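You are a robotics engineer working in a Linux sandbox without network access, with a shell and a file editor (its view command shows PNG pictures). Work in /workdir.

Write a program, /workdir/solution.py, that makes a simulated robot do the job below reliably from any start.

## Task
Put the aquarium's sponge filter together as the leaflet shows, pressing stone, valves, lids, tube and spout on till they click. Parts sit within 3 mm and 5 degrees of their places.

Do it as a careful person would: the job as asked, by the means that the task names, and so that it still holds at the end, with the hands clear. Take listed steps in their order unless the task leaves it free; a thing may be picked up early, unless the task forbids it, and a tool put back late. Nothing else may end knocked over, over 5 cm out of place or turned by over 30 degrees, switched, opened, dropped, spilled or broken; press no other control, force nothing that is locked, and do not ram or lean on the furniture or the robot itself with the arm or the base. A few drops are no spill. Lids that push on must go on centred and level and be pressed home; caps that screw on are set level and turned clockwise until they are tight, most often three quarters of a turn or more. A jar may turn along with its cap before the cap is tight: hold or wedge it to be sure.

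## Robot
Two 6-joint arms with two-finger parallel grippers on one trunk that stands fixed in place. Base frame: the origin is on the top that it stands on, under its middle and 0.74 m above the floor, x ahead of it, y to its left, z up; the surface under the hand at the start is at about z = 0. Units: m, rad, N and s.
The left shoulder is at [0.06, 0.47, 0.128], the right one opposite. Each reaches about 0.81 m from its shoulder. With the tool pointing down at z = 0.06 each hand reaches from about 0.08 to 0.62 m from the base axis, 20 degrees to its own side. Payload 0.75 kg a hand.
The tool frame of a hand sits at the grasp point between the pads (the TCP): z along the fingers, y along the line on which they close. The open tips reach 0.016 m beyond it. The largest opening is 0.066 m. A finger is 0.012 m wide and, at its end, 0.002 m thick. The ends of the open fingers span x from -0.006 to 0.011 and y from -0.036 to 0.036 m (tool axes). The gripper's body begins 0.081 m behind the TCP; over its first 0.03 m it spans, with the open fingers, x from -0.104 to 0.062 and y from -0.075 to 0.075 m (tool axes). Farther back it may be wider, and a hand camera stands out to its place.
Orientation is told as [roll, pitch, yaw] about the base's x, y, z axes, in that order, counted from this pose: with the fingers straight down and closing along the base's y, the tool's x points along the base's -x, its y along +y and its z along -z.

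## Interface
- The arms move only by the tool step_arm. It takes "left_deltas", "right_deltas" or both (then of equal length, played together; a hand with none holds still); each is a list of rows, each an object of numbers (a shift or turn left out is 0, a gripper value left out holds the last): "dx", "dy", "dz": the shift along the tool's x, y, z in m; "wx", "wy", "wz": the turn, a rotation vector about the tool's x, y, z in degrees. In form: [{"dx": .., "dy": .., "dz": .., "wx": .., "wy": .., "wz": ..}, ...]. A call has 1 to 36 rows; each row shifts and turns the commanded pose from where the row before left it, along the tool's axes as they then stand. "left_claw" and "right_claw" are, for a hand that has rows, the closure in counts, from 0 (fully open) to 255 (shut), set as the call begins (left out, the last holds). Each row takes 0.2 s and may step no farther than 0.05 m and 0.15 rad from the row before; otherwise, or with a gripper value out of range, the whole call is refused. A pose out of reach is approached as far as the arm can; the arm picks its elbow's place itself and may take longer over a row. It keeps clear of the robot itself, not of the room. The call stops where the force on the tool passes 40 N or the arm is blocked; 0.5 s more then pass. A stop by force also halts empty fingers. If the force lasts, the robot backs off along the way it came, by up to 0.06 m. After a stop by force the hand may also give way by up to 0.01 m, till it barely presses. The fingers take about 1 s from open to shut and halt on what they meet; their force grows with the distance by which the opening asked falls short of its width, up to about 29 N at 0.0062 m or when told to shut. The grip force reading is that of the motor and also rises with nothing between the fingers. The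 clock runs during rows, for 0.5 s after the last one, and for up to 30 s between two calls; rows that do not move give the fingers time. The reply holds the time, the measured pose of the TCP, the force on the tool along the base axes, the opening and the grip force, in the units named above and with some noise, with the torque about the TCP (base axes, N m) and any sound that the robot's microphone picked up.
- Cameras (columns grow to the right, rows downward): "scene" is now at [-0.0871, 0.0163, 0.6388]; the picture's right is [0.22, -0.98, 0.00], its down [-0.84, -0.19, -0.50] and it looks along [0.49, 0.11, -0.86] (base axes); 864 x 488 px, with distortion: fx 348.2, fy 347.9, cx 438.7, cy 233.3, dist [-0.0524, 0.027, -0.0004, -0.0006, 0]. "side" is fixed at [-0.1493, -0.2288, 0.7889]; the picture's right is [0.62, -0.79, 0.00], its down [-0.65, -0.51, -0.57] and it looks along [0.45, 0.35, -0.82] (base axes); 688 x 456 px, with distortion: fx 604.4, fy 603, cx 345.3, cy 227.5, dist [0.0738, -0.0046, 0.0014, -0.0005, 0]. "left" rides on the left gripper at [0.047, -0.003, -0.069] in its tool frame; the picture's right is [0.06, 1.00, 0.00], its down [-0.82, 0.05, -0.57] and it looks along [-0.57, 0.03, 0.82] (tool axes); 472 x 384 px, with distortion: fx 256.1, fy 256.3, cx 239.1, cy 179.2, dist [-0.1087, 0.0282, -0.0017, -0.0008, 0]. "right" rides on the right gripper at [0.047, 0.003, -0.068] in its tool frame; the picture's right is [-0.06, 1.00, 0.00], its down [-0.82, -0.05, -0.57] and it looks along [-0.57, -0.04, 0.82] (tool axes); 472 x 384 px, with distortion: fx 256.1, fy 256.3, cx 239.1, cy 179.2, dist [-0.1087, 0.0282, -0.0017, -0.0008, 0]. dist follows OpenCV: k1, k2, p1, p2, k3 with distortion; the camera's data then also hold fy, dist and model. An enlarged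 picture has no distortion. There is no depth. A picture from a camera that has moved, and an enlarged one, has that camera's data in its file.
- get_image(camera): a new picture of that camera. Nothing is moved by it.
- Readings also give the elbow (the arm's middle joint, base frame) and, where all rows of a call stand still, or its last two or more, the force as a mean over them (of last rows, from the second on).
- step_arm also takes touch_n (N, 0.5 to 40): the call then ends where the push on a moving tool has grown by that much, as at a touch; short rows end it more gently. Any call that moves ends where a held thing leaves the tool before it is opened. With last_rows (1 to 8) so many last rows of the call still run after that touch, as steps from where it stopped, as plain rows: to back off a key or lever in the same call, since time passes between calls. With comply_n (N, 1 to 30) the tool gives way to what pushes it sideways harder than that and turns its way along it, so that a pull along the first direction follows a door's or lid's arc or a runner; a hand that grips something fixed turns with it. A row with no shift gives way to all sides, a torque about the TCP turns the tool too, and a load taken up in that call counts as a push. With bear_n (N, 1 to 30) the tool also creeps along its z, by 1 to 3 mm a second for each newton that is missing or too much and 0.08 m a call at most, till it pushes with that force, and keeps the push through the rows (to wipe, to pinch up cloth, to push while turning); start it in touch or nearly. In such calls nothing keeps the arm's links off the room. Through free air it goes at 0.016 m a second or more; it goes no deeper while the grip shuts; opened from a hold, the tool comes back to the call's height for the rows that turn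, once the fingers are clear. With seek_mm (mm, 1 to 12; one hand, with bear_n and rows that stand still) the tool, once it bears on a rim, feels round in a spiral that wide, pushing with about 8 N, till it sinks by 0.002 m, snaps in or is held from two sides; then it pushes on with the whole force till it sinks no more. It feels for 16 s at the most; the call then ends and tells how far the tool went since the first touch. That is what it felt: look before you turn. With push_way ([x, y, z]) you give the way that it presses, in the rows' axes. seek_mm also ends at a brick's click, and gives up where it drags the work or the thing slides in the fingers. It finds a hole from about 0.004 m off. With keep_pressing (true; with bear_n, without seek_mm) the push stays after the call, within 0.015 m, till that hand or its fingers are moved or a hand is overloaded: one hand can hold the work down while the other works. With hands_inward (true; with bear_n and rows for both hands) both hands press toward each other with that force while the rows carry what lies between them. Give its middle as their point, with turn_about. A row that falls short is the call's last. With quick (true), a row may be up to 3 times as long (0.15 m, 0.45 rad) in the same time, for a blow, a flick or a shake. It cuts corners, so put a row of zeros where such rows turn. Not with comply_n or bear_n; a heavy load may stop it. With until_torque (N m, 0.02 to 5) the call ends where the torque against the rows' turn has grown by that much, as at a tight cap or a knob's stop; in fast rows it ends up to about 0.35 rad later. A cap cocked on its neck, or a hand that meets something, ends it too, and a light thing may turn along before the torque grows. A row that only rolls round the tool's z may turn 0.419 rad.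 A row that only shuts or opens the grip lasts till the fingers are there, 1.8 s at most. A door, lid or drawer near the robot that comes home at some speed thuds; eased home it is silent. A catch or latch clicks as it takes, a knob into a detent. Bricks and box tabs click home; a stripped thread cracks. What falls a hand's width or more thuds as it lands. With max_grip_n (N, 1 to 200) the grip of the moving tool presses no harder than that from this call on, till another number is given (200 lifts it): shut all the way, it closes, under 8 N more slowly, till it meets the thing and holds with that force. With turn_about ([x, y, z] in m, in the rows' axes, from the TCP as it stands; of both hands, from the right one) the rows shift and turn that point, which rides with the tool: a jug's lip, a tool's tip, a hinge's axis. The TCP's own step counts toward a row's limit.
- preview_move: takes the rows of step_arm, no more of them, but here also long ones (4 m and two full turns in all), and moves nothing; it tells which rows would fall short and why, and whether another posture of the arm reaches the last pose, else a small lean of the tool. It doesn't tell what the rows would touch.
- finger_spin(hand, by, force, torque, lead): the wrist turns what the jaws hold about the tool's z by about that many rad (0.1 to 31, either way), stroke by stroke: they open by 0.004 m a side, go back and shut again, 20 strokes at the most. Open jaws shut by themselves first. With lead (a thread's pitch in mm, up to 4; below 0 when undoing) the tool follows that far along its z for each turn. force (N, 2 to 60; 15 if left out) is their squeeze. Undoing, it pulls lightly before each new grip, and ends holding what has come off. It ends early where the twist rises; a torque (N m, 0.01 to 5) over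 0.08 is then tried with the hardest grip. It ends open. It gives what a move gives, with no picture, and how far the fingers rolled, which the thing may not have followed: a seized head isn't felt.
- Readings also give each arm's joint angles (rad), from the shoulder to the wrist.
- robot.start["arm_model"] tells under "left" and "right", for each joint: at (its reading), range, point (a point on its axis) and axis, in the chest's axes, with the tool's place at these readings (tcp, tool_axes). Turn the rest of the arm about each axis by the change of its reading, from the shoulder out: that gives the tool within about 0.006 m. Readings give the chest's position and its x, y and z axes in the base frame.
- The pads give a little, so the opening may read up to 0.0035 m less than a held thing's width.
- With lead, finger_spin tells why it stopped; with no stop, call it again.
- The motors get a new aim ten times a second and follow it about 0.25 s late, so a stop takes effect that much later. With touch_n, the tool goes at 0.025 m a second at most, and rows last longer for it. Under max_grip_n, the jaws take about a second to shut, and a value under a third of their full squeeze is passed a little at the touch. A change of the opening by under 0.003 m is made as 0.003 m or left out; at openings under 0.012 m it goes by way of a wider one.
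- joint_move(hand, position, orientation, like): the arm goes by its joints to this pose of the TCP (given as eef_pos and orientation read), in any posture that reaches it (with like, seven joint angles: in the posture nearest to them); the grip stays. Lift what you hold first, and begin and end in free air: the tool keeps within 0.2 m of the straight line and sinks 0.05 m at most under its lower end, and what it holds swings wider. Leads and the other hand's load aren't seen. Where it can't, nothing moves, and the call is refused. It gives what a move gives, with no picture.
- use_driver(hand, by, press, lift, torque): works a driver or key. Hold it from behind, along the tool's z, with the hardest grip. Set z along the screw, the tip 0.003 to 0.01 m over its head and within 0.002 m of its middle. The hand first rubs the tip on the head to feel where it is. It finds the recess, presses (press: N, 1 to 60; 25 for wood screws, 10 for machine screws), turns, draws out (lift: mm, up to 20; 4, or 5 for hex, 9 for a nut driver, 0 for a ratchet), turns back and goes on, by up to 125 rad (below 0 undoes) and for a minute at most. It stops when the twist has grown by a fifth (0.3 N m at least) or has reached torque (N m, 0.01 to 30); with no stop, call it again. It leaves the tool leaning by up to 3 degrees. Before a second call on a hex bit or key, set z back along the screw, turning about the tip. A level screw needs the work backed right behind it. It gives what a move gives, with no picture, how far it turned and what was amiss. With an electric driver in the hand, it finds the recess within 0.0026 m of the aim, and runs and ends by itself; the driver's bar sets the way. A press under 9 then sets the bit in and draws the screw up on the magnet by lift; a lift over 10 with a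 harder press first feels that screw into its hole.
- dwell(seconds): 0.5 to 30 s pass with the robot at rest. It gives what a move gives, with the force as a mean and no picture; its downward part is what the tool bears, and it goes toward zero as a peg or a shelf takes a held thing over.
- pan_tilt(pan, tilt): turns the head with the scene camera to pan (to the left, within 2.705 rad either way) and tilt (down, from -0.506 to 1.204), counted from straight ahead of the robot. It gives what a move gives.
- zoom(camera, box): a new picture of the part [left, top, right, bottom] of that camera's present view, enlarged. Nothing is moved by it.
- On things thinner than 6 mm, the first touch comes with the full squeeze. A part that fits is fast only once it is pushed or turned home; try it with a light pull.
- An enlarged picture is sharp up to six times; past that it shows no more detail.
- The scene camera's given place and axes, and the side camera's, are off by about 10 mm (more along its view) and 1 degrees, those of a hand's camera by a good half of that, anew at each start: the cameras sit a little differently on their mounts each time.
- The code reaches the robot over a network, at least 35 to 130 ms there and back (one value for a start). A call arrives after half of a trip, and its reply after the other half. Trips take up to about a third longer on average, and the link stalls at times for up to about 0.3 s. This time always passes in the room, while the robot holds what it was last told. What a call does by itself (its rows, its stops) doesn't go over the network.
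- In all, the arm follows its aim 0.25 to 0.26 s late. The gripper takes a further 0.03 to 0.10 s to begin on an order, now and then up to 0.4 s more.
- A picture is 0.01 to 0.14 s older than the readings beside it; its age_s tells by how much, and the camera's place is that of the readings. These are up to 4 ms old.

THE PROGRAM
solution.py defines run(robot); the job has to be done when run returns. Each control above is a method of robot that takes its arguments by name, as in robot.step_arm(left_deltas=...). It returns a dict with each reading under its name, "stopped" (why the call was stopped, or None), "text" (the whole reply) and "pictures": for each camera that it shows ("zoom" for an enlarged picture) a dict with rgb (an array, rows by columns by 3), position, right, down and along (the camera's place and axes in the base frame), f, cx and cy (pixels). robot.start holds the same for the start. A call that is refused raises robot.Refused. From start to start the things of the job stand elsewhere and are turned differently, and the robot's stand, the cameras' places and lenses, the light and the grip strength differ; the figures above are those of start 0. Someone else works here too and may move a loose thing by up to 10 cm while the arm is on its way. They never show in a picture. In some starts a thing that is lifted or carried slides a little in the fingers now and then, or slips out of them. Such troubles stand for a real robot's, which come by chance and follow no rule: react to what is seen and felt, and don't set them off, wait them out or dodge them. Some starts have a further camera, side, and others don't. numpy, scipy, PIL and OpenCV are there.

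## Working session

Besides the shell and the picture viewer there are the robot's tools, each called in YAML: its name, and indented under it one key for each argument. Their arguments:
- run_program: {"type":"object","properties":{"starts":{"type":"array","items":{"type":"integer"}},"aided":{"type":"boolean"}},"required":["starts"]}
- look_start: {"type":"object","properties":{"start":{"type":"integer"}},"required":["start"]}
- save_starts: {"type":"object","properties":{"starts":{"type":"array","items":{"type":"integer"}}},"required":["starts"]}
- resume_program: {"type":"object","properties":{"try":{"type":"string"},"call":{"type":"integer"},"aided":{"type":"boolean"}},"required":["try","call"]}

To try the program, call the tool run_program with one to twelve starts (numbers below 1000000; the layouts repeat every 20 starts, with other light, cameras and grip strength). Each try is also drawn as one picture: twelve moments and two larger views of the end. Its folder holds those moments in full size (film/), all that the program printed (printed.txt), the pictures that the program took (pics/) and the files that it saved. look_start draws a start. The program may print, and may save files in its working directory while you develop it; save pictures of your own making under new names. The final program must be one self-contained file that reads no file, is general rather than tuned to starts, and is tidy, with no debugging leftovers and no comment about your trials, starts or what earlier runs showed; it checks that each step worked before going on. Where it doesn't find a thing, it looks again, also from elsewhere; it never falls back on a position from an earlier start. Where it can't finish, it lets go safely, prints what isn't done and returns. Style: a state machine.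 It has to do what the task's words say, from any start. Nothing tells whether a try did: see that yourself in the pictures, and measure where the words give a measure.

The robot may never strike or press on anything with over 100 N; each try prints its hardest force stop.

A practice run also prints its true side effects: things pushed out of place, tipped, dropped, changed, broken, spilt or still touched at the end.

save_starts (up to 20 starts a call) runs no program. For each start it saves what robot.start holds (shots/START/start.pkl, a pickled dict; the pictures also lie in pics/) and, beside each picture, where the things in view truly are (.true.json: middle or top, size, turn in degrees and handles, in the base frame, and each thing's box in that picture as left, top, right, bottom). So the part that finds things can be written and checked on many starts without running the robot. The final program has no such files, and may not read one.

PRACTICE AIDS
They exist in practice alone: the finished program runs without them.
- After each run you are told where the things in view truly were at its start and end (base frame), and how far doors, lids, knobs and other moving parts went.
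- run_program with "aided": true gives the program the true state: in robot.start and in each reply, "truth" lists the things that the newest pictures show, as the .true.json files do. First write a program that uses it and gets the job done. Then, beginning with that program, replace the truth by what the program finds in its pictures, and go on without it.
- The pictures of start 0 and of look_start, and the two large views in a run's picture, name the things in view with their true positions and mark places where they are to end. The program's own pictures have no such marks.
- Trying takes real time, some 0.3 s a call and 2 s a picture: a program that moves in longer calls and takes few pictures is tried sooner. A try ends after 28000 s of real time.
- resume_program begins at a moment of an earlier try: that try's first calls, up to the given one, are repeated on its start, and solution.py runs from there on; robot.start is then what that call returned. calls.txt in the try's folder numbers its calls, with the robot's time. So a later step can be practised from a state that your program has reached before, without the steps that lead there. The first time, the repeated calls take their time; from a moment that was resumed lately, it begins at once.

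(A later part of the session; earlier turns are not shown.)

```bash
cd /workdir; cat src/30_picture.py src/40_chart.py
```

```text
# ---------------------------------------------------------------------------
# Pictures, and fitting a shape's edges to them
# ---------------------------------------------------------------------------

class Picture:
    """An undistorted picture and the pose of its camera."""

    BINS = 8
    CHANNELS = np.array([[0.3, 0.4, 0.3], [1.0, -1.0, 0.0], [0.35, 0.35, -0.7]], np.float32)

    def __init__(self, data, source=None):
        self.source = source
        self.rgb = np.ascontiguousarray(data["rgb"])
        self.size = np.array(self.rgb.shape[1::-1])
        self.focal = float(data["f"])
        self.centre = np.array([data["cx"], data["cy"]], float)
        axes = np.array([data["right"], data["down"], data["along"]], float).T
        self.pose = frame(data["position"], Rotation.from_matrix(axes).as_matrix())
        self.features = cv2.transform(self.rgb.astype(np.float32), self.CHANNELS)
        self._cache = {}

    @property
    def eye(self):
        return self.pose[:3, 3]

    def project(self, points):
        """Pixels and depths of the points."""
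        local = (np.asarray(points, float) - self.eye) @ self.pose[:3, :3]
        depth = np.maximum(local[..., 2], 1e-3)
        return self.centre + self.focal * local[..., :2] / depth[..., None], depth

    def rays(self, pixels):
        flat = (np.asarray(pixels, float) - self.centre) / self.focal
        return unit(np.concatenate([flat, np.ones_like(flat[..., :1])], axis=-1) @ self.pose[:3, :3].T)

    def on_level(self, pixels, height):
        rays = self.rays(pixels)
        return self.eye + rays * ((height - self.eye[2]) / rays[..., 2:])

    def contains(self, pixels, margin=3):
        return ((pixels >= margin) & (pixels <= self.size - 1 - margin)).all(axis=-1)

    def smoothed(self, blur):
        """The blurred colour channels, and the slope that the grain alone gives them."""
        if ("smooth", blur) not in self._cache:
            smooth = cv2.GaussianBlur(self.features, (0, 0), blur)
            slope = np.linalg.norm(smooth[::3, 2::3] - smooth[::3, :-2:3], axis=2) / 2
            self._cache["smooth", blur] = smooth, np.percentile(slope, 40) + 0.15 / blur
        return self._cache["smooth", blur]

    def edge_maps(self, shrink):
        """For each direction of the normal, how much of an edge lies near each (coarse) pixel."""
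        if ("edges", shrink) not in self._cache:
            smooth, grain = self.smoothed(1.0 if shrink < 3 else 2.0)
            gx = cv2.Sobel(smooth, cv2.CV_32F, 1, 0, scale=0.125)
            gy = cv2.Sobel(smooth, cv2.CV_32F, 0, 1, scale=0.125)
            xx, xy, yy = (gx * gx).sum(2), (gx * gy).sum(2), (gy * gy).sum(2)
            heading = 0.5 * np.arctan2(2 * xy, xx - yy)
            strength = (xx + yy) / (xx + yy + (5 * grain) ** 2)
            maps = []
            for index in range(self.BINS):
                fine = strength * np.cos(heading - np.float32(index * np.pi / self.BINS)) ** 8
                fine = cv2.blur(cv2.dilate(fine, np.ones((shrink | 1,) * 2, np.uint8)), (shrink | 1,) * 2)
                maps.append(fine[::shrink, ::shrink])
            self._cache["edges", shrink] = np.array(maps)
        return self._cache["edges", shrink]

    def edge_peaks(self, pixels, normals, reach, blur):
        """Offsets (pixels) and strengths (0 to 1) of the edges met along each normal."""
        smooth, grain = self.smoothed(blur)
        pitch = blur / 2
        steps = np.arange(-int(reach / pitch) - 3, int(reach / pitch) + 4) * pitch
        tangents = normals[:, ::-1] * [-1, 1]
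        profile = 0
        for aside in (-1.5, 0, 1.5):
            spots = (pixels + aside * tangents)[:, None] + steps[:, None] * normals[:, None]
            profile = profile + cv2.remap(smooth, spots.astype(np.float32), None, cv2.INTER_LINEAR,
                                          borderMode=cv2.BORDER_REPLICATE)
        slope = np.linalg.norm(profile[:, 2:] - profile[:, :-2], axis=2) / (6 * pitch)
        before, middle, after = slope[:, :-2], slope[:, 1:-1], slope[:, 2:]
        bend = np.minimum(before - 2 * middle + after, -1e-6)
        offsets = steps[2:-2] + pitch * np.clip(0.5 * (before - after) / bend, -0.5, 0.5)
        peak = (middle > before) & (middle >= after)
        return offsets, peak * middle ** 2 / (middle ** 2 + (4 * grain) ** 2)


class EdgeSamples:
    """The visible edge points of a posed shape in one picture."""

    def __init__(self, shape, pose, picture, blockers=()):
        own_eye = carry(inverse(pose), picture.eye)
        points, tangents = shape.outline(own_eye)
        world = carry(pose, points)
        pixels, depth = picture.project(world)
        keep = picture.contains(pixels) & (depth > 0.015)
        keep[keep] = ~shape.hides(own_eye, points[keep])
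        keep[keep] = ~blocked(blockers, picture.eye, world[keep])
        ahead = picture.project(world + 1e-4 * tangents @ pose[:3, :3].T)[0] - pixels
        keep &= np.linalg.norm(ahead, axis=1) > 1.5e-5 * picture.focal / depth
        self.picture, self.kept = picture, keep
        self.world, self.pixels, self.depth = world[keep], pixels[keep], depth[keep]
        self.normals = unit(ahead[keep])[:, ::-1] * [-1, 1]
        self.scale = picture.focal / self.depth
        lean = -((self.pixels - picture.centre) * self.normals).sum(axis=1) / picture.focal
        self.push = np.c_[self.normals, lean] @ picture.pose[:3, :3].T
        self.jacobian = np.c_[self.push, np.cross(self.world - pose[:3, 3], self.push)]

    def __len__(self):
        return len(self.pixels)

    def peaks(self, reach):
        """Edges near each point: offsets (metres at the point's depth) and strengths."""
        span = reach * np.median(self.scale)
        blur = 1.0 if span < 10 else 2.0
        offsets, strengths = self.picture.edge_peaks(self.pixels, self.normals, span, blur)
        best = np.argsort(-strengths, axis=1)[:, :5]
        return (np.take_along_axis(offsets, best, 1) / self.scale[:, None],
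                np.take_along_axis(strengths, best, 1))


def blocked(blockers, eye, points):
    """Which points are hidden by any of the (shape, pose, margin) blockers."""
    hidden = np.zeros(len(points), bool)
    for shape, pose, margin in blockers:
        back = inverse(pose)
        hidden |= shape.hides(carry(back, eye), carry(back, points), margin)
    return hidden


class Fit:
    """A pose, its covariance, and the share of the visible edges that the pictures bear out."""

    def __init__(self, pose, covariance, support=0.0, count=0, surprise=0.0):
        self.pose, self.covariance = pose, covariance
        self.support, self.count, self.surprise = support, count, surprise

    @property
    def merit(self):
        return self.support - self.surprise / (4.0 * max(self.count, 30))

    @property
    def credible(self):
        return self.count >= 20 and self.support > 0.42 and self.surprise < 45


def match_edges(offsets, strengths, expected, width):
    """The most credible edge for each point: its offset and its weight."""
    credit = strengths * np.exp(-0.5 * ((offsets - expected[:, None]) / width[:, None]) ** 2)
    best = credit.argmax(axis=1)[:, None]
    return np.take_along_axis(offsets, best, 1)[:, 0], np.take_along_axis(credit, best, 1)[:, 0]


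def refine(shape, pose, prior, spread, pictures, blockers=(), widths=(1.2, 0.7, 0.4, 0.25, 0.2)):
    """Move the pose till the shape's edges lie on the pictures' edges.

    `prior` and `spread` are the pose expected and its covariance; `widths` are the
    distances (mm) over which edges attract, from pass to pass.
    """
    firmness = np.linalg.inv(spread)
    fit = Fit(pose, spread)
    for width in widths:
        parts = [s for s in (EdgeSamples(shape, pose, p, blockers) for p in pictures) if len(s) > 3]
        if not parts:
            return Fit(pose, spread)
        ranges = [np.maximum(width * MM, 0.8 / s.scale) for s in parts]
        found = [s.peaks(3 * np.median(r)) for s, r in zip(parts, ranges)]
        offsets, strengths = np.vstack([f[0] for f in found]), np.vstack([f[1] for f in found])
        jacobian, ranges = np.vstack([s.jacobian for s in parts]), np.concatenate(ranges)
        moved, step = twist_between(prior, pose), np.zeros(6)
        for _ in range(6):
            seen, credit = match_edges(offsets, strengths, jacobian @ step, ranges)
            weighted = jacobian.T * (credit / (2 * ranges) ** 2)
            information = weighted @ jacobian + firmness
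            step = np.linalg.solve(information, weighted @ seen - firmness @ moved)
        pose = nudged(pose, step)
        moved = twist_between(prior, pose)
        fit = Fit(pose, np.linalg.inv(information), credit.mean(), len(credit), moved @ firmness @ moved)
    return fit


def shift_scores(maps, layers, pixels, radius):
    """The mean of maps[layer] at the pixels, for each shift within the radius."""
    size = 2 * radius + 1
    padded = np.pad(maps, ((0, 0), (radius, radius), (radius, radius)))
    columns, rows = np.clip(np.round(pixels).astype(int), 0, np.array(maps.shape[:0:-1]) - 1).T
    total = np.zeros((size, size), np.float32)
    for layer, row, column in zip(layers, rows, columns):
        total += padded[layer, row:row + size, column:column + size]
    return total / max(len(rows), 1)


def summits(scores, count, apart):
    """Rows and columns of the highest separate peaks."""
    peak = scores >= cv2.dilate(scores, np.ones((2 * apart + 1,) * 2, np.uint8))
    rows, columns = np.nonzero(peak & (scores > 0))
    order = np.argsort(-scores[rows, columns])[:count]
    return list(zip(rows[order], columns[order]))


def slide(shape, poses, picture, blockers, reach, count=3, grain=1.0 * MM):
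    """Swing each pose about the camera to where its edges match; the best few results."""
    results = []
    for pose in poses:
        samples = EdgeSamples(shape, pose, picture, blockers)
        if len(samples) < 10:
            continue
        scale = np.median(samples.scale)
        shrink = int(np.clip(round(grain * scale), 1, 6))
        radius = max(2, int(reach * scale / shrink))
        heading = np.arctan2(samples.normals[:, 1], samples.normals[:, 0])
        layers = np.round(heading / np.pi * Picture.BINS).astype(int) % Picture.BINS
        scores = shift_scores(picture.edge_maps(shrink), layers, samples.pixels / shrink, radius)
        middle = samples.pixels.mean(axis=0)
        for row, column in summits(scores, count, 2):
            shift = (np.array([column, row]) - radius) * shrink
            swing = shortest_turn(picture.rays(middle), picture.rays(middle + shift))
            results.append((scores[row, column], swung(pose, swing, picture.eye)))
    results.sort(key=lambda result: -result[0])
    return [pose for _, pose in results[:count]]


# ---------------------------------------------------------------------------
# The chart: one Kalman filter over the things' poses and the cameras' errors
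# ---------------------------------------------------------------------------

class Chart:
    def __init__(self):
        self.covariance = np.zeros((0, 0))
        self.members = []
        self.things = []

    def enrol(self, member, spread):
        member.slot = slice(len(self.covariance), len(self.covariance) + 6)
        self.members.append(member)
        self.covariance = block_diag(self.covariance, spread)

    def forget(self, member, spread, keep=0.0):
        """Blend what is known of the member's six numbers into a fresh spread."""
        self.covariance[member.slot] *= keep
        self.covariance[:, member.slot] *= keep
        self.loosen(member, (1 - keep ** 2) * spread)

    def loosen(self, member, spread):
        self.covariance[member.slot, member.slot] += spread

    def columns(self, member, block):
        out = np.zeros((6, len(self.covariance)))
        out[:, member.slot] = block
        return out

    def blockers(self, thing, picture):
        """The other solids that stand near the line of sight to the thing."""
        found = picture.source.own_blockers()
        aim = thing.middle - picture.eye
        for other in self.things:
            if other is not thing and other.known:
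                toward = other.middle - picture.eye
                apart = np.arccos(np.clip(unit(aim) @ unit(toward), -1, 1))
                spans = thing.kind.extent / np.linalg.norm(aim) + other.kind.extent / np.linalg.norm(toward)
                if apart < 1.2 * spans:
                    joined = other.root is thing.root
                    found.append((other.kind.shape, other.pose, (-0.3 if joined else 0.5) * MM))
        return found

    def expectation(self, thing, picture):
        """How the errors move the thing in the picture, and the covariance that this gives."""
        origin = thing.pose[:3, 3]
        moves = thing.sensitivity(origin) - picture.source.sensitivity(origin)
        sight = thing.middle - picture.eye
        noise = scatter(0.12, 0.12 * MM / thing.kind.extent / DEG)
        noise[:3, :3] += np.outer(sight, sight) * 0.003 ** 2
        return moves, moves @ self.covariance @ moves.T + noise

    def match(self, thing, pictures):
        """The best fit of the thing near where the chart has it. The pictures share one viewpoint."""
        for picture in pictures:
            picture.pose = picture.source.camera
        picture, shape, prior = pictures[0], thing.kind.shape, thing.pose
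        spread = self.expectation(thing, picture)[1]
        blockers = self.blockers(thing, picture)
        sight = thing.middle - picture.eye
        along, sideways = unit(sight), np.array(across(unit(sight)))
        at_middle = (lever(thing.middle - prior[:3, 3]) @ spread @ lever(thing.middle - prior[:3, 3]).T)[:3, :3]
        reach = 3 * np.sqrt(np.linalg.eigvalsh(sideways @ at_middle @ sideways.T)[-1])
        depth = np.sqrt(along @ at_middle @ along)
        depths = (0, -1.4 * depth, 1.4 * depth) if depth > 0.02 * np.linalg.norm(sight) else (0,)
        spin = np.sqrt(prior[:3, 2] @ spread[3:, 3:] @ prior[:3, 2])
        pitch = min(2.5 * MM / thing.kind.radius, thing.kind.period / 3)
        turns = int(min(2 * spin, thing.kind.period / 2) / pitch) if pitch else 0
        trials = [frame(shift * along) @ prior @ upright((0, 0, 0), index * pitch)
                  for shift in depths for index in range(-turns, turns + 1)]
        guesses = [prior] + slide(shape, trials, picture, blockers, reach + 2 * MM, min(2 * len(trials), 5))
        rough = [refine(shape, guess, prior, spread, pictures, blockers, (1.6, 1.0, 0.5)) for guess in guesses]
        best = max(rough, key=lambda fit: fit.merit)
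        return refine(shape, best.pose, prior, spread, pictures, blockers, (0.4, 0.25, 0.2))

    def absorb(self, thing, picture, fit):
        moves, spread = self.expectation(thing, picture)
        gain = np.linalg.solve(spread, moves @ self.covariance).T
        correction = gain @ twist_between(thing.pose, fit.pose)
        self.covariance -= gain @ (spread - fit.covariance) @ gain.T
        self.covariance = (self.covariance + self.covariance.T) / 2
        for member in self.members:
            member.correct(correction[member.slot])

    def observe(self, thing, pictures, slack=None):
        """Find the thing in the pictures and learn from it; if need be, with so much more slack."""
        fit = self.match(thing, pictures)
        if slack is not None and (fit.support < 0.6 or fit.surprise > 20):
            before = self.covariance.copy()
            self.loosen(thing, slack)
            wider = self.match(thing, pictures)
            if wider.credible and wider.merit > fit.merit + 0.04:
                fit = wider
            else:
                self.covariance = before
        if fit.credible:
            self.absorb(thing, pictures[0], fit)
        return fit.credible


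class Drift:
    """An unknown small twist between a reading and the truth."""

    def __init__(self, chart, spread):
        self.twist, self.spread = np.zeros(6), spread
        chart.enrol(self, spread)

    def correct(self, twist):
        self.twist = self.twist + twist


class Thing:
    """A thing that lies loose (no carrier), sits in a hand or sits on the foot."""

    def __init__(self, chart, kind):
        self.chart, self.kind = chart, kind
        self.carrier, self.relative = None, np.eye(4)
        self.known = False
        chart.enrol(self, scatter(1, 1))
        chart.things.append(self)

    def put(self, pose, spread, carrier=None):
        """Set the pose anew; pose and spread are told in the carrier's frame."""
        self.carrier, self.relative, self.known = carrier, pose, True
        self.chart.forget(self, spread)

    def correct(self, twist):
        self.relative = nudged(self.relative, twist)

    @property
    def pose(self):
        return self.carrier.pose @ self.relative if self.carrier else self.relative

    @property
    def root(self):
        return self.carrier or self

    @property
    def middle(self):
        return carry(self.pose, self.kind.middle)

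    @property
    def corners(self):
        return carry(self.pose, self.kind.corners)

    def sensitivity(self, point):
        """How the chart's errors move a frame that is fixed to the thing at this point."""
        own = lever(point - self.pose[:3, 3])
        if not self.carrier:
            return self.chart.columns(self, own)
        return self.chart.columns(self, own @ both(self.carrier.pose[:3, :3])) + self.carrier.sensitivity(point)
```

```bash
cd /workdir; cat src/50_arm.py src/55_hand.py
```

```text
# ---------------------------------------------------------------------------
# The arm: kinematics and moves that allow for the joints' friction
# ---------------------------------------------------------------------------

class Kinematics:
    JOINTS = [0, 1, 3, 4, 5, 6]

    def __init__(self, start, side):
        model, chest = start["arm_model"][side], np.array(start["chest position"])
        self.home = np.array(model["at"])[self.JOINTS]
        self.limits = np.array(model["range"])[self.JOINTS]
        self.pivots = np.array(model["point"])[self.JOINTS] + chest
        self.axes = unit(np.array(model["axis"])[self.JOINTS])
        tool_axes = Rotation.from_matrix(np.array(model["tool_axes"]).T).as_matrix()
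        self.tool = frame(np.array(model["tcp"]) + chest, tool_axes)
        self.span = np.linalg.norm(self.pivots[[2, 4]] - self.pivots[[1, 2]], axis=1).sum()

    def forward(self, joints):
        """The tool's pose and its Jacobian."""
        chain, axes, pivots = np.eye(4), [], []
        for axis, pivot, angle in zip(self.axes, self.pivots, joints - self.home):
            axes.append(chain[:3, :3] @ axis)
            pivots.append(carry(chain, pivot))
            chain = chain @ swung(np.eye(4), turn(axis * angle), pivot)
        pose = chain @ self.tool
        return pose, np.vstack([np.cross(axes, pose[:3, 3] - pivots).T, np.array(axes).T])

    def solve(self, pose, near):
        """Joint angles for the pose, or None where it is out of reach."""
        joints = np.array(near, float)
        for _ in range(40):
            now, jacobian = self.forward(joints)
            error = twist_between(now, pose)
            if np.abs(error).max() < 1e-6:
                return joints
            step = np.linalg.solve(jacobian.T @ jacobian + 1e-7 * np.eye(6), jacobian.T @ error)
            joints += step * min(1.0, 0.4 / np.abs(step).max())
        return None

    def wrist(self, pose):
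        """The middle of the wrist, from the shoulder."""
        return carry(pose @ inverse(self.tool), self.pivots[4]) - self.pivots[1]

    def guess(self, pose):
        """Rough elbow-up joint angles for the pose."""
        wrist = self.wrist(pose)
        joints = np.array([np.arctan2(wrist[1], wrist[0]) * self.axes[0, 2], 0.0, 1.5, 0.0, 1.5, 0.0])
        roll = turn_vector(self.forward(joints)[0][:3, :3].T @ pose[:3, :3])[2]
        joints[5] = roll * (self.axes[5] @ self.tool[:3, 2])
        return joints

    def posture(self, pose, stretch=0.98):
        """Elbow-up joint angles for the pose, clear of the joints' limits; or None."""
        if not 0.17 < np.linalg.norm(self.wrist(pose)) < stretch * self.span:
            return None
        joints = self.solve(pose, self.guess(pose))
        if joints is None:
            return None
        joints[5] = wrap(joints[5])
        inside = (joints > self.limits[:, 0] + 0.05) & (joints < self.limits[:, 1] - 0.05)
        return joints if inside.all() and abs(joints[3]) < 1.2 and joints[4] > 0.25 else None


class Arm:
    """One arm, in the coordinates of its readings."""

    FRICTION = np.array([4.2, 8.8, 7.3, 3.2, 3.0, 4.0]) * 1e-3   # by how much each joint lags, rad
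    STIFFNESS = np.array([43, 265, 227, 10.4, 37, 10.4])         # N m a rad
    WIDEST = 0.066

    def __init__(self, robot, side):
        self.robot, self.side = robot, side
        self.kinematics = Kinematics(robot.start, side)
        self.lead = np.zeros(6)
        self.clicks = 0
        self.note(robot.start)

    def note(self, reply):
        """Take over the readings of a reply."""
        side = self.side
        axes = Rotation.from_euler("xyz", reply[side + "_orientation"]).as_matrix() @ TOOL_DOWN
        self.reading = frame(reply[side + "_eef_pos"], axes)
        coarse = np.array(reply[side + "_joint angles"])[Kinematics.JOINTS]
        fine = self.kinematics.solve(self.reading, coarse)
        self.joints = fine if fine is not None and np.abs(fine - coarse).max() < 0.02 else coarse
        self.gap = reply[side + "_finger_gap"]
        self.force = np.array(reply[side + "_ft_force"])
        self.stopped = reply["stopped"]
        self.clicks += "snap" in reply["text"] or "click" in reply["text"]
        self.reply = reply

    def call(self, rows, gap=None, **options):
        options[self.side + "_deltas"] = rows
        if gap is not None:
            options[self.side + "_claw"] = int(round(255 * np.clip(1 - gap / self.WIDEST, 0, 1)))
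        self.note(self.robot.step_arm(**options))

    def rows(self, start, end):
        """Rows from one set of commanded joint angles to the next."""
        step = inverse(self.kinematics.forward(start)[0]) @ self.kinematics.forward(end)[0]
        shift, swing = step[:3, 3], turn_vector(step[:3, :3])
        if np.linalg.norm(shift) > 0.049 or np.linalg.norm(swing) > 0.148:
            return self.rows(start, (start + end) / 2) + self.rows((start + end) / 2, end)
        return [dict(zip(("dx", "dy", "dz", "wx", "wy", "wz"), map(float, np.r_[shift, swing / DEG])))]

    def line(self, start, end, stride):
        """Joint angles along a straight path between two sets of joint angles."""
        def unrolled(joints):
            return self.kinematics.forward(np.r_[joints[:5], 0.0])[0]

        first = unrolled(start)
        twist = twist_between(first, unrolled(end))
        swing = abs(end[5] - start[5]) + np.linalg.norm(twist[3:])
        count = int(max(1, np.ceil(np.linalg.norm(twist[:3]) / stride), np.ceil(swing / 0.135)))
        path = []
        for share in np.arange(1, count) / count:
            blend = start + share * (end - start)
            joints = self.kinematics.solve(nudged(first, share * twist), np.r_[blend[:5], 0.0])
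            usable = joints is not None and np.abs(joints[:5] - blend[:5]).max() < 0.8
            path.append(np.r_[joints[:5], joints[5] + blend[5]] if usable else blend)
        return path + [end]

    def drive(self, aims, rest=1, loaded=False, **options):
        """Command the joint angles one after the other. False if the call was stopped."""
        before, stages = self.joints, [self.joints + self.lead, *aims]
        self.call([row for pair in zip(stages, stages[1:]) for row in self.rows(*pair)] + [{}] * rest, **options)
        self.lead = np.zeros(6) if self.stopped else aims[-1] - self.joints
        if not loaded:
            moved = self.joints - before
            slid = np.clip((np.abs(moved) - 1.5e-3) / 4e-3, 0, 0.4) * (np.sign(moved) == np.sign(self.lead))
            self.lead += slid * (np.sign(moved) * self.FRICTION - self.lead)
            self.lead = np.clip(self.lead, -self.FRICTION - 1e-3, self.FRICTION + 1e-3)
        return not self.stopped

    def follow(self, path, rest=1, **options):
        """Move through the joint angles, leading each joint by its friction. False if stopped."""
        for first in range(0, len(path), 22):
            lead, before, aims = self.lead, self.joints, []
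            for joints in path[first:first + 22]:
                change = joints - before
                lead = lead + np.clip(np.abs(change) / 6e-4, 0, 1) * (np.sign(change) * self.FRICTION - lead)
                aims.append(joints + lead)
                before = joints
            if not self.drive(aims, rest, **options):
                return False
        return True

    def jog(self, change, loaded=False):
        """Turn some joints a little while the others rest in the middle of their play."""
        aim = self.joints + np.sign(change) * self.FRICTION
        return self.drive([aim + change / 2, aim + change], loaded=loaded)

    def shoulder_dip(self, joints, depth):
        """The turn of the shoulder alone that lowers the tool so far: the steadiest way down."""
        return np.eye(6)[1] * -depth / self.kinematics.forward(joints)[1][2, 1]

    def bear(self, joints, force, rows=2):
        """Aim at the joint angles, and past them by what it takes to press straight down so hard."""
        pose, jacobian = self.kinematics.forward(joints)
        sinking = np.linalg.solve(jacobian, np.r_[-UP, 0, 0, 0])
        to_wrist = self.kinematics.wrist(pose) + self.kinematics.pivots[1] - pose[:3, 3]
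        torques = (lever(to_wrist) @ jacobian)[2] * -force
        drag = np.clip(sinking, -1, 1) * self.FRICTION * (0, 1, 1, 0, 0.6, 0) * (force > 0)
        aim = joints + drag + torques / self.STIFFNESS
        return self.drive(np.linspace(self.joints + self.lead, aim, rows + 1)[1:], loaded=True)

    def trim(self, goal, point, give):
        """Work a point of the tool to where the goal's joint angles put it, moving as few of
        the sticky joints as will do. `give` is the twist that is good enough."""
        target, weights = self.kinematics.forward(goal)[0] @ frame(point), 1 / np.asarray(give)
        for _ in range(14):
            now, jacobian = self.kinematics.forward(self.joints)
            error = weights * twist_between(now @ frame(point), target)
            if np.linalg.norm(error[:2]) < 1 and np.abs(error[2:]).max() < 1:
                return True
            jacobian = weights[:, None] * (lever(now[:3, :3] @ point) @ jacobian)
            options = []
            for chosen in itertools.islice(itertools.product((False, True), repeat=6), 1, None):
                change, chosen = np.zeros(6), np.array(chosen)
                used = jacobian[:, chosen]
                change[chosen] = np.linalg.solve(used.T @ used + 1e2 * np.eye(chosen.sum()), used.T @ error)
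                cost = np.sum((jacobian @ change - error) ** 2) + np.sum((used * 0.7e-3) ** 2)
                options.append((cost, change))
            if not self.jog(min(options, key=lambda option: option[0])[1]):
                break
        return False


# ---------------------------------------------------------------------------
# The cameras, and the hands in the chart's coordinates
# ---------------------------------------------------------------------------

class Lens:
    """Takes enlarged pictures of given points with one of the robot's cameras."""

    def __init__(self, robot, name):
        self.robot, self.name = robot, name
        data = robot.start["pictures"][name]
        self.size = np.array(data["rgb"].shape[1::-1])
        self.focal, self.centre = data["f"], np.array([data["cx"], data["cy"]])
        self.bulge = data.get("dist", (0.0, 0.0))[:2]

    def frame_up(self, camera, points, margin):
        """The box of the camera's view that holds the points, with a margin in metres."""
        local = carry(inverse(camera), points)
        depth = np.maximum(local[:, 2:], 0.02)
        flat = np.clip(local[:, :2] / depth, -1.3, 1.3)
        square = (flat ** 2).sum(axis=1, keepdims=True)
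        pixels = self.centre + self.focal * flat * (1 + self.bulge[0] * square + self.bulge[1] * square ** 2)
        low = np.clip((pixels - self.focal * margin / depth).min(axis=0), 0, self.size)
        high = np.clip((pixels + self.focal * margin / depth).max(axis=0), 0, self.size)
        half = self.size * max(((high - low) / self.size).max(), 1 / 6) / 2
        middle = np.clip((low + high) / 2, half, self.size - half)
        return np.r_[middle - half, middle + half]

    def shoot(self, box, source):
        reply = self.robot.zoom(camera=self.name, box=[int(round(edge)) for edge in box])
        return Picture(reply["pictures"]["zoom"], source)


class Hand(Arm):
    """An arm with its camera. Its true pose is its reading plus three drifts: errors of the
    joints' zeros, a twist that turns with the waist, and one that belongs to the present posture."""

    MIDDLE_POSTURE = np.array([0.0, 0.1, 1.7, 0.0, 1.35, 0.0])

    def __init__(self, robot, side, chart):
        super().__init__(robot, side)
        self.chart, self.lens = chart, Lens(robot, side)
        self.given_mount = inverse(self.reading) @ Picture(robot.start["pictures"][side]).pose
        self.mount = self.given_mount
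        self.zeros = Drift(chart, np.diag((np.array([1, 1.2, 1.2, 3.5, 2, 3.5]) * DEG) ** 2))
        self.steady, self.local = Drift(chart, scatter(7, 1.5)), Drift(chart, scatter(1.6, 0.5))
        self.middle_shifts = self.kinematics.forward(self.MIDDLE_POSTURE)[1] * np.c_[[1, 1, 1, 0, 0, 0]]
        self.last_look = self.reading

    def drift_effects(self, joints):
        """How the joints' zeros, and how the other two drifts, move the tool in this posture."""
        waist = both(turn(self.kinematics.axes[0] * joints[0]))
        return self.kinematics.forward(joints)[1] - waist @ self.middle_shifts, waist

    def drift(self, joints):
        by_zeros, waist = self.drift_effects(joints)
        return by_zeros @ self.zeros.twist + waist @ (self.steady.twist + self.local.twist)

    def pose_at(self, joints):
        return nudged(self.kinematics.forward(joints)[0], self.drift(joints))

    @property
    def pose(self):
        return nudged(self.reading, self.drift(self.joints))

    @property
    def camera(self):
        return self.pose @ self.mount

    def sensitivity(self, point):
        by_zeros, waist = (lever(point - self.pose[:3, 3]) @ part for part in self.drift_effects(self.joints))
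        columns = self.chart.columns
        return columns(self.zeros, by_zeros) + columns(self.steady, waist) + columns(self.local, waist)

    def own_blockers(self):
        return [(finger_shape(self.gap), self.pose, 0.8 * MM)]

    def calibrate(self):
        """Find how the camera really sits on the hand, from the open fingers' edges."""
        fingers = finger_shape(self.gap)
        fingers.hulls = []
        picture = self.lens.shoot(self.lens.frame_up(self.given_mount, fingers.points, 10 * MM), self)
        picture.pose = self.given_mount
        trials = [frame(picture.eye * (1 - scale)) for scale in (0.86, 0.93, 1.0, 1.07, 1.14)]
        fits = [refine(fingers, guess, np.eye(4), scatter(5, 0.5), [picture], (), (2, 1.5, 1, 0.7, 0.5, 0.3, 0.2))
                for guess in slide(fingers, trials, picture, (), 18 * MM, 5)]
        best = max(fits, key=lambda fit: fit.merit, default=None)
        if best is None or best.support < 0.7:
            return False
        self.mount = inverse(best.pose) @ self.given_mount
        return True

    def look(self, points, margin):
        """An enlarged picture of the points."""
        picture = self.lens.shoot(self.lens.frame_up(self.camera, points, margin), self)
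        change = twist_between(self.last_look, self.reading)
        keep = np.exp(-np.linalg.norm(change / [0.3, 0.3, 0.3, 1.0, 1.0, 6.0]))
        self.chart.forget(self.local, self.local.spread, keep)
        self.local.twist = keep * self.local.twist
        self.last_look = self.reading
        picture.pose = self.camera
        return picture

    def solve(self, pose, near=None):
        """Joint angles that truly give the pose, in the same posture; or None."""
        joints = self.joints if near is None else near
        for _ in range(3):
            if joints is not None:
                joints = self.kinematics.solve(nudged(pose, -self.drift(joints)), joints)
        return joints

    def posture(self, pose, stretch=0.98):
        """Workable joint angles that truly give the pose; or None."""
        joints = self.kinematics.guess(pose)
        for _ in range(2):
            if joints is not None:
                joints = self.kinematics.posture(nudged(pose, -self.drift(joints)), stretch)
        return joints

    def leaning_posture(self, pose, pivot):
        """Joint angles for the pose, leant about the pivot as far as the reach demands."""
        outward = unit((pivot - self.kinematics.pivots[0]) * (1, 1, 0))
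        for lean in np.arange(0, 42, 3) * DEG:
            joints = self.posture(swung(pose, turn(lean * np.cross(outward, UP)), pivot), 0.985)
            if joints is not None:
                return joints
        return None

    def settle(self, pose, point=(0, 0, 0), sideways=0.6, upward=1.2, short=0.0):
        """Bring a point of the tool to its place in the pose, within so many millimetres;
        or to where a dip of the shoulder by `short` will take it there."""
        give = np.r_[np.array([sideways, sideways, upward]) * MM, np.array([0.9, 0.9, 1.2]) * DEG]
        joints = self.solve(pose)
        if joints is None:
            return False
        return self.trim(joints - self.shoulder_dip(joints, short), np.asarray(point, float), give)
```

```bash
cd /workdir; cat src/60_terrain.py src/65_plan.py
```

```text
# ---------------------------------------------------------------------------
# Room for the hand
# ---------------------------------------------------------------------------

@functools.cache
def gripper_points(gap):
    """Points on the lower side of the fingers, the camera and the body (tool frame)."""
    def sheet(xs, ys, z, pitch):
        grids = [np.linspace(low, high, int((high - low) / pitch) + 2) for low, high in (xs, ys)]
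        return [(x, y, z) for x, y in itertools.product(*grids)]

    points, half = [], gap / MM / 2
    levels = np.arange(16, -81, -6)
    outline = [np.interp(-levels, (-16, 8, 40, 65), sizes) for sizes in
               ((-2, -10, -22, -24), (10, 14, 22, 26), (0, 2, 4, 4), (2, 13, 30, 42))]
    for z, back, front, inner, outer in zip(levels, *outline):
        finger = np.array(sheet((back, front), (half + inner, half + outer), z, 8))
        points += [*finger, *finger * (1, -1, 1)]
    points += sheet((28, 68), (-24, 24), -55, 8) + sheet((-104, 62), (-75, 75), -81, 8)
    for z in range(-95, -140, -14):
        points += [point for point in sheet((-104, 68), (-75, 75), z, 8)
                   if point[0] in (-104, 68) or abs(point[1]) == 75]
    return np.array(points) * MM


class Terrain:
    """A map of how high things stand on the table."""

    CELL = 2 * MM
    ORIGIN = np.array([-0.15, -0.75])
    CELLS = (750, 450)
    MARGINS = np.array([0, 2, 4, 6, 10, 14, 20]) * MM

    def __init__(self, things):
        self.things = things
        self.heights = np.zeros(self.CELLS, np.float32)
        ring = np.array([(np.cos(angle), np.sin(angle), 0) for angle in np.arange(12) * np.pi / 6])
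        lumps = [0.055 * ring + 0.03 * UP, 0.03 * ring + 0.6 * UP]   # the robot's own mast
        lumps += [0.065 * ring + (0.06, y, 0.19) for y in (-0.47, 0.47)]   # and its shoulders
        lumps += [carry(thing.pose, lump) for thing in things for lump in thing.kind.shape.lumps]
        for lump in sorted(lumps, key=lambda lump: lump[:, 2].max()):
            cv2.fillConvexPoly(self.heights, cv2.convexHull(self.cells(lump)), float(lump[:, 2].max()))
        self._grown = {}

    def cells(self, points):
        cells = np.round((np.asarray(points)[..., :2] - self.ORIGIN) / self.CELL).astype(np.int32)
        return np.clip(cells, 0, np.array(self.CELLS[::-1], np.int32) - 1)

    def height(self, points, margin):
        """The highest top within the margin of each point."""
        size = 2 * int(round(margin / self.CELL)) + 1
        if size not in self._grown:
            self._grown[size] = cv2.dilate(self.heights, cv2.getStructuringElement(cv2.MORPH_ELLIPSE, (size, size)))
        cells = self.cells(points)
        return self._grown[size][cells[..., 1], cells[..., 0]]

    def floor(self, point):
        """The level of what a thing set down at this point stands on."""
        trays = [thing for thing in self.things if thing.kind in (LOW_TRAY, DEEP_TRAY)]
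        inside = any(np.abs(carry(inverse(tray.pose), point)[:2]).max() < 0.1 for tray in trays)
        return TRAY_FLOOR if inside else 0.0

    def clearance(self, points):
        """How far each point keeps from everything, on its way straight down to where it is."""
        clear, free = np.full(len(points), -self.CELL), np.ones(len(points), bool)
        for margin in self.MARGINS:
            tops = self.height(points, margin)
            free &= points[:, 2] >= tops + np.where(tops > 0, margin / 2, 0)
            clear[free] = margin
        return clear

    def lift_needed(self, points, margin):
        """By how much the points have to rise to pass over everything by the margin."""
        return (self.height(points, margin) + margin - points[..., 2]).max()


# ---------------------------------------------------------------------------
# Choosing grips
# ---------------------------------------------------------------------------

PINCH = np.array([3.0, 0.0, 10.0]) * MM   # where the pads meet a thing, tool frame
YAWS = np.arange(-180, 180, 15) * DEG


class Grip:
    """A way to hold a standing thing: the hand's heading, its lean, and how good that is."""

    def __init__(self, hand, kind, yaw, pitch=0.0, score=0.0):
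        self.hand, self.kind, self.yaw, self.pitch, self.score = hand, kind, yaw, pitch, score

    def tool(self, pose):
        axes = turn(self.yaw * UP) @ turn((0, -self.pitch, 0)) @ TOOL_DOWN
        return frame(carry(pose, (0, 0, self.kind.hold - PINCH[2])), axes) @ frame(-PINCH)


def rate(grip, pose, terrain, gap, rise):
    """Score the grip on a thing in this pose; None where it lacks reach or room."""
    tool = grip.tool(pose)
    room = terrain.clearance(carry(tool, gripper_points(round(gap, 3)))) / MM
    joints = grip.hand.posture(tool) if room.min() >= 0 else None
    if joints is None or grip.hand.posture(raised(tool, rise)) is None:
        return None
    crowding = (1 - room / 20) ** 4
    arm = grip.hand.kinematics
    stretched = 40 * max(0, np.linalg.norm(arm.wrist(raised(tool, 0.05))) / arm.span - 0.92)
    rolled = max(0, abs(joints[5]) - 2.6) * 5 + 0.15 * abs(joints[5])
    grip.score = -(10 * crowding.max() + 0.15 * crowding.sum() + stretched + rolled + 3 * abs(grip.pitch))
    grip.score -= 5 * hidden_share(grip.kind, pose, carry(tool, grip.hand.mount[:3, 3]), terrain.things)
    return grip


def hidden_share(kind, pose, eye, things):
    """How much of the ground round a thing's near side other things hide from the eye."""
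    toward = unit((eye - pose[:3, 3]) * (1, 1, 0))
    ring = [turn(angle * UP) @ toward * (kind.radius + 3 * MM) for angle in np.linspace(-1.5, 1.5, 9)]
    near = [(thing.kind.shape, thing.pose, 0.0) for thing in things
            if thing.kind is not FOOT and np.linalg.norm(thing.middle[:2] - eye[:2]) < 0.1]
    return blocked(near, eye, pose[:3, 3] + ring + 15 * MM * UP).mean()


def grips(hand, kind, pose, terrain, gap, rise, yaws=YAWS, pitch=0.0):
    """All workable grips, the best first."""
    rated = (rate(Grip(hand, kind, yaw, pitch), pose, terrain, gap, rise) for yaw in yaws)
    return sorted(filter(None, rated), key=lambda grip: -grip.score)


def opening(kind, room):
    return min(kind.width + room, Arm.WIDEST)


def headings(kind, pose):
    """The headings from which the hand may take a thing; one that has to point has two."""
    if kind.facing is None:
        return YAWS
    return yaw_of(pose) + kind.facing * DEG + np.array([0, np.pi])


class Plan:
    """A part, the grip that takes it, and the grip that leaves it: on its seat, or on a spot
    from which it can be taken again."""

    def __init__(self, part, take, leave, spot=None):
        self.part, self.take, self.leave, self.spot = part, take, leave, spot
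        self.score = take.score + leave.score


class Planner:
    """Finds the best way to bring one loose part to its seat."""

    def __init__(self, hands, things, part, step, seat):
        self.hands, self.part, self.kind = hands, part, part.kind
        self.terrain = Terrain([thing for thing in things if thing is not part])
        gap, rise = opening(self.kind, 10 * MM), step.depth + 12 * MM
        self.seat = seat
        self.seatings = {hand: grips(hand, self.kind, seat, self.terrain, gap, rise, headings(self.kind, seat))
                         for hand in hands}

    def takes(self, hand, pose, yaws, pitch=0.0):
        return grips(hand, self.kind, pose, self.terrain, opening(self.kind, 22 * MM), 20 * MM, yaws, pitch)

    def direct(self, pose):
        """The best plan that seats the part from this pose in one go, or None."""
        plans = []
        for hand, seatings in self.seatings.items():
            if self.kind.facing is None and seatings:
                plans += [Plan(self.part, take, seatings[0]) for take in self.takes(hand, pose, YAWS)[:1]]
            elif seatings:
                for seating in seatings:
                    heading = wrap(seating.yaw - yaw_of(self.seat))
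                    for take in self.takes(hand, pose, [yaw_of(pose) + heading]):
                        plans.append(Plan(self.part, take, seating))
                        plans[-1].score -= 1.0 - np.cos(heading - self.kind.facing * DEG)
        return max(plans, key=lambda plan: plan.score, default=None)

    def spots(self, giver):
        """Level, open places that the giver and a hand that can seat the part both reach."""
        takers = [hand for hand in self.hands if self.seatings[hand]]
        ground = np.array(list(itertools.product(np.arange(0.10, 0.42, 0.01), np.arange(-0.3, 0.45, 0.01), [0.0])))
        cost = np.zeros(len(ground))
        for hands in ([giver], takers):
            reach = np.min([np.linalg.norm((ground - hand.kinematics.pivots[0])[:, :2], axis=1) for hand in hands], 0)
            cost += np.maximum(0, reach - 0.5) * 60 + np.maximum(0, 0.25 - reach) * 60
        for margin, level, penalty in ((10 * MM, 0, 100), (20 * MM, 0, 1), (50 * MM, 30 * MM, 1),
                                       (80 * MM, 90 * MM, 1.5), (110 * MM, 120 * MM, 0.5)):
            cost += penalty * (self.terrain.height(ground, margin + self.kind.radius) > level)
        cost += 3 * np.linalg.norm(ground - self.seat[:3, 3], axis=1)
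        cost += 60 * np.maximum(0, 0.19 - np.linalg.norm(ground, axis=1))
        chosen = []
        for index in np.argsort(cost)[:200]:
            if cost[index] < 100 and all(np.linalg.norm(ground[index] - other) > 0.025 for other in chosen):
                chosen.append(ground[index])
        return [spot + self.terrain.floor(spot) * UP for spot in chosen[:10]]

    def relay(self):
        """The best plan that sets the part down where a direct plan can take it, or None."""
        pose, plans = self.part.pose, []
        for pitch, giver in itertools.product(np.array([0, 15, 25, 35]) * DEG, self.hands):
            takes = self.takes(giver, pose, headings(self.kind, pose), pitch)
            if not takes or any(plan.score > takes[0].score - 2 for plan in plans):
                continue
            for spot in self.spots(giver):
                stand = frame(spot)
                for leave in grips(giver, self.kind, stand, self.terrain, opening(self.kind, 14 * MM),
                                   20 * MM, YAWS[::2], pitch)[:1 if self.kind.facing is None else 3]:
                    stand = upright(spot, yaw_of(pose) + leave.yaw - takes[0].yaw)
                    onward = self.direct(stand)
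                    if onward:
                        plans.append(Plan(self.part, takes[0], leave, stand))
                        plans[-1].score += onward.score - onward.leave.score
        return max(plans, key=lambda plan: plan.score, default=None)
```

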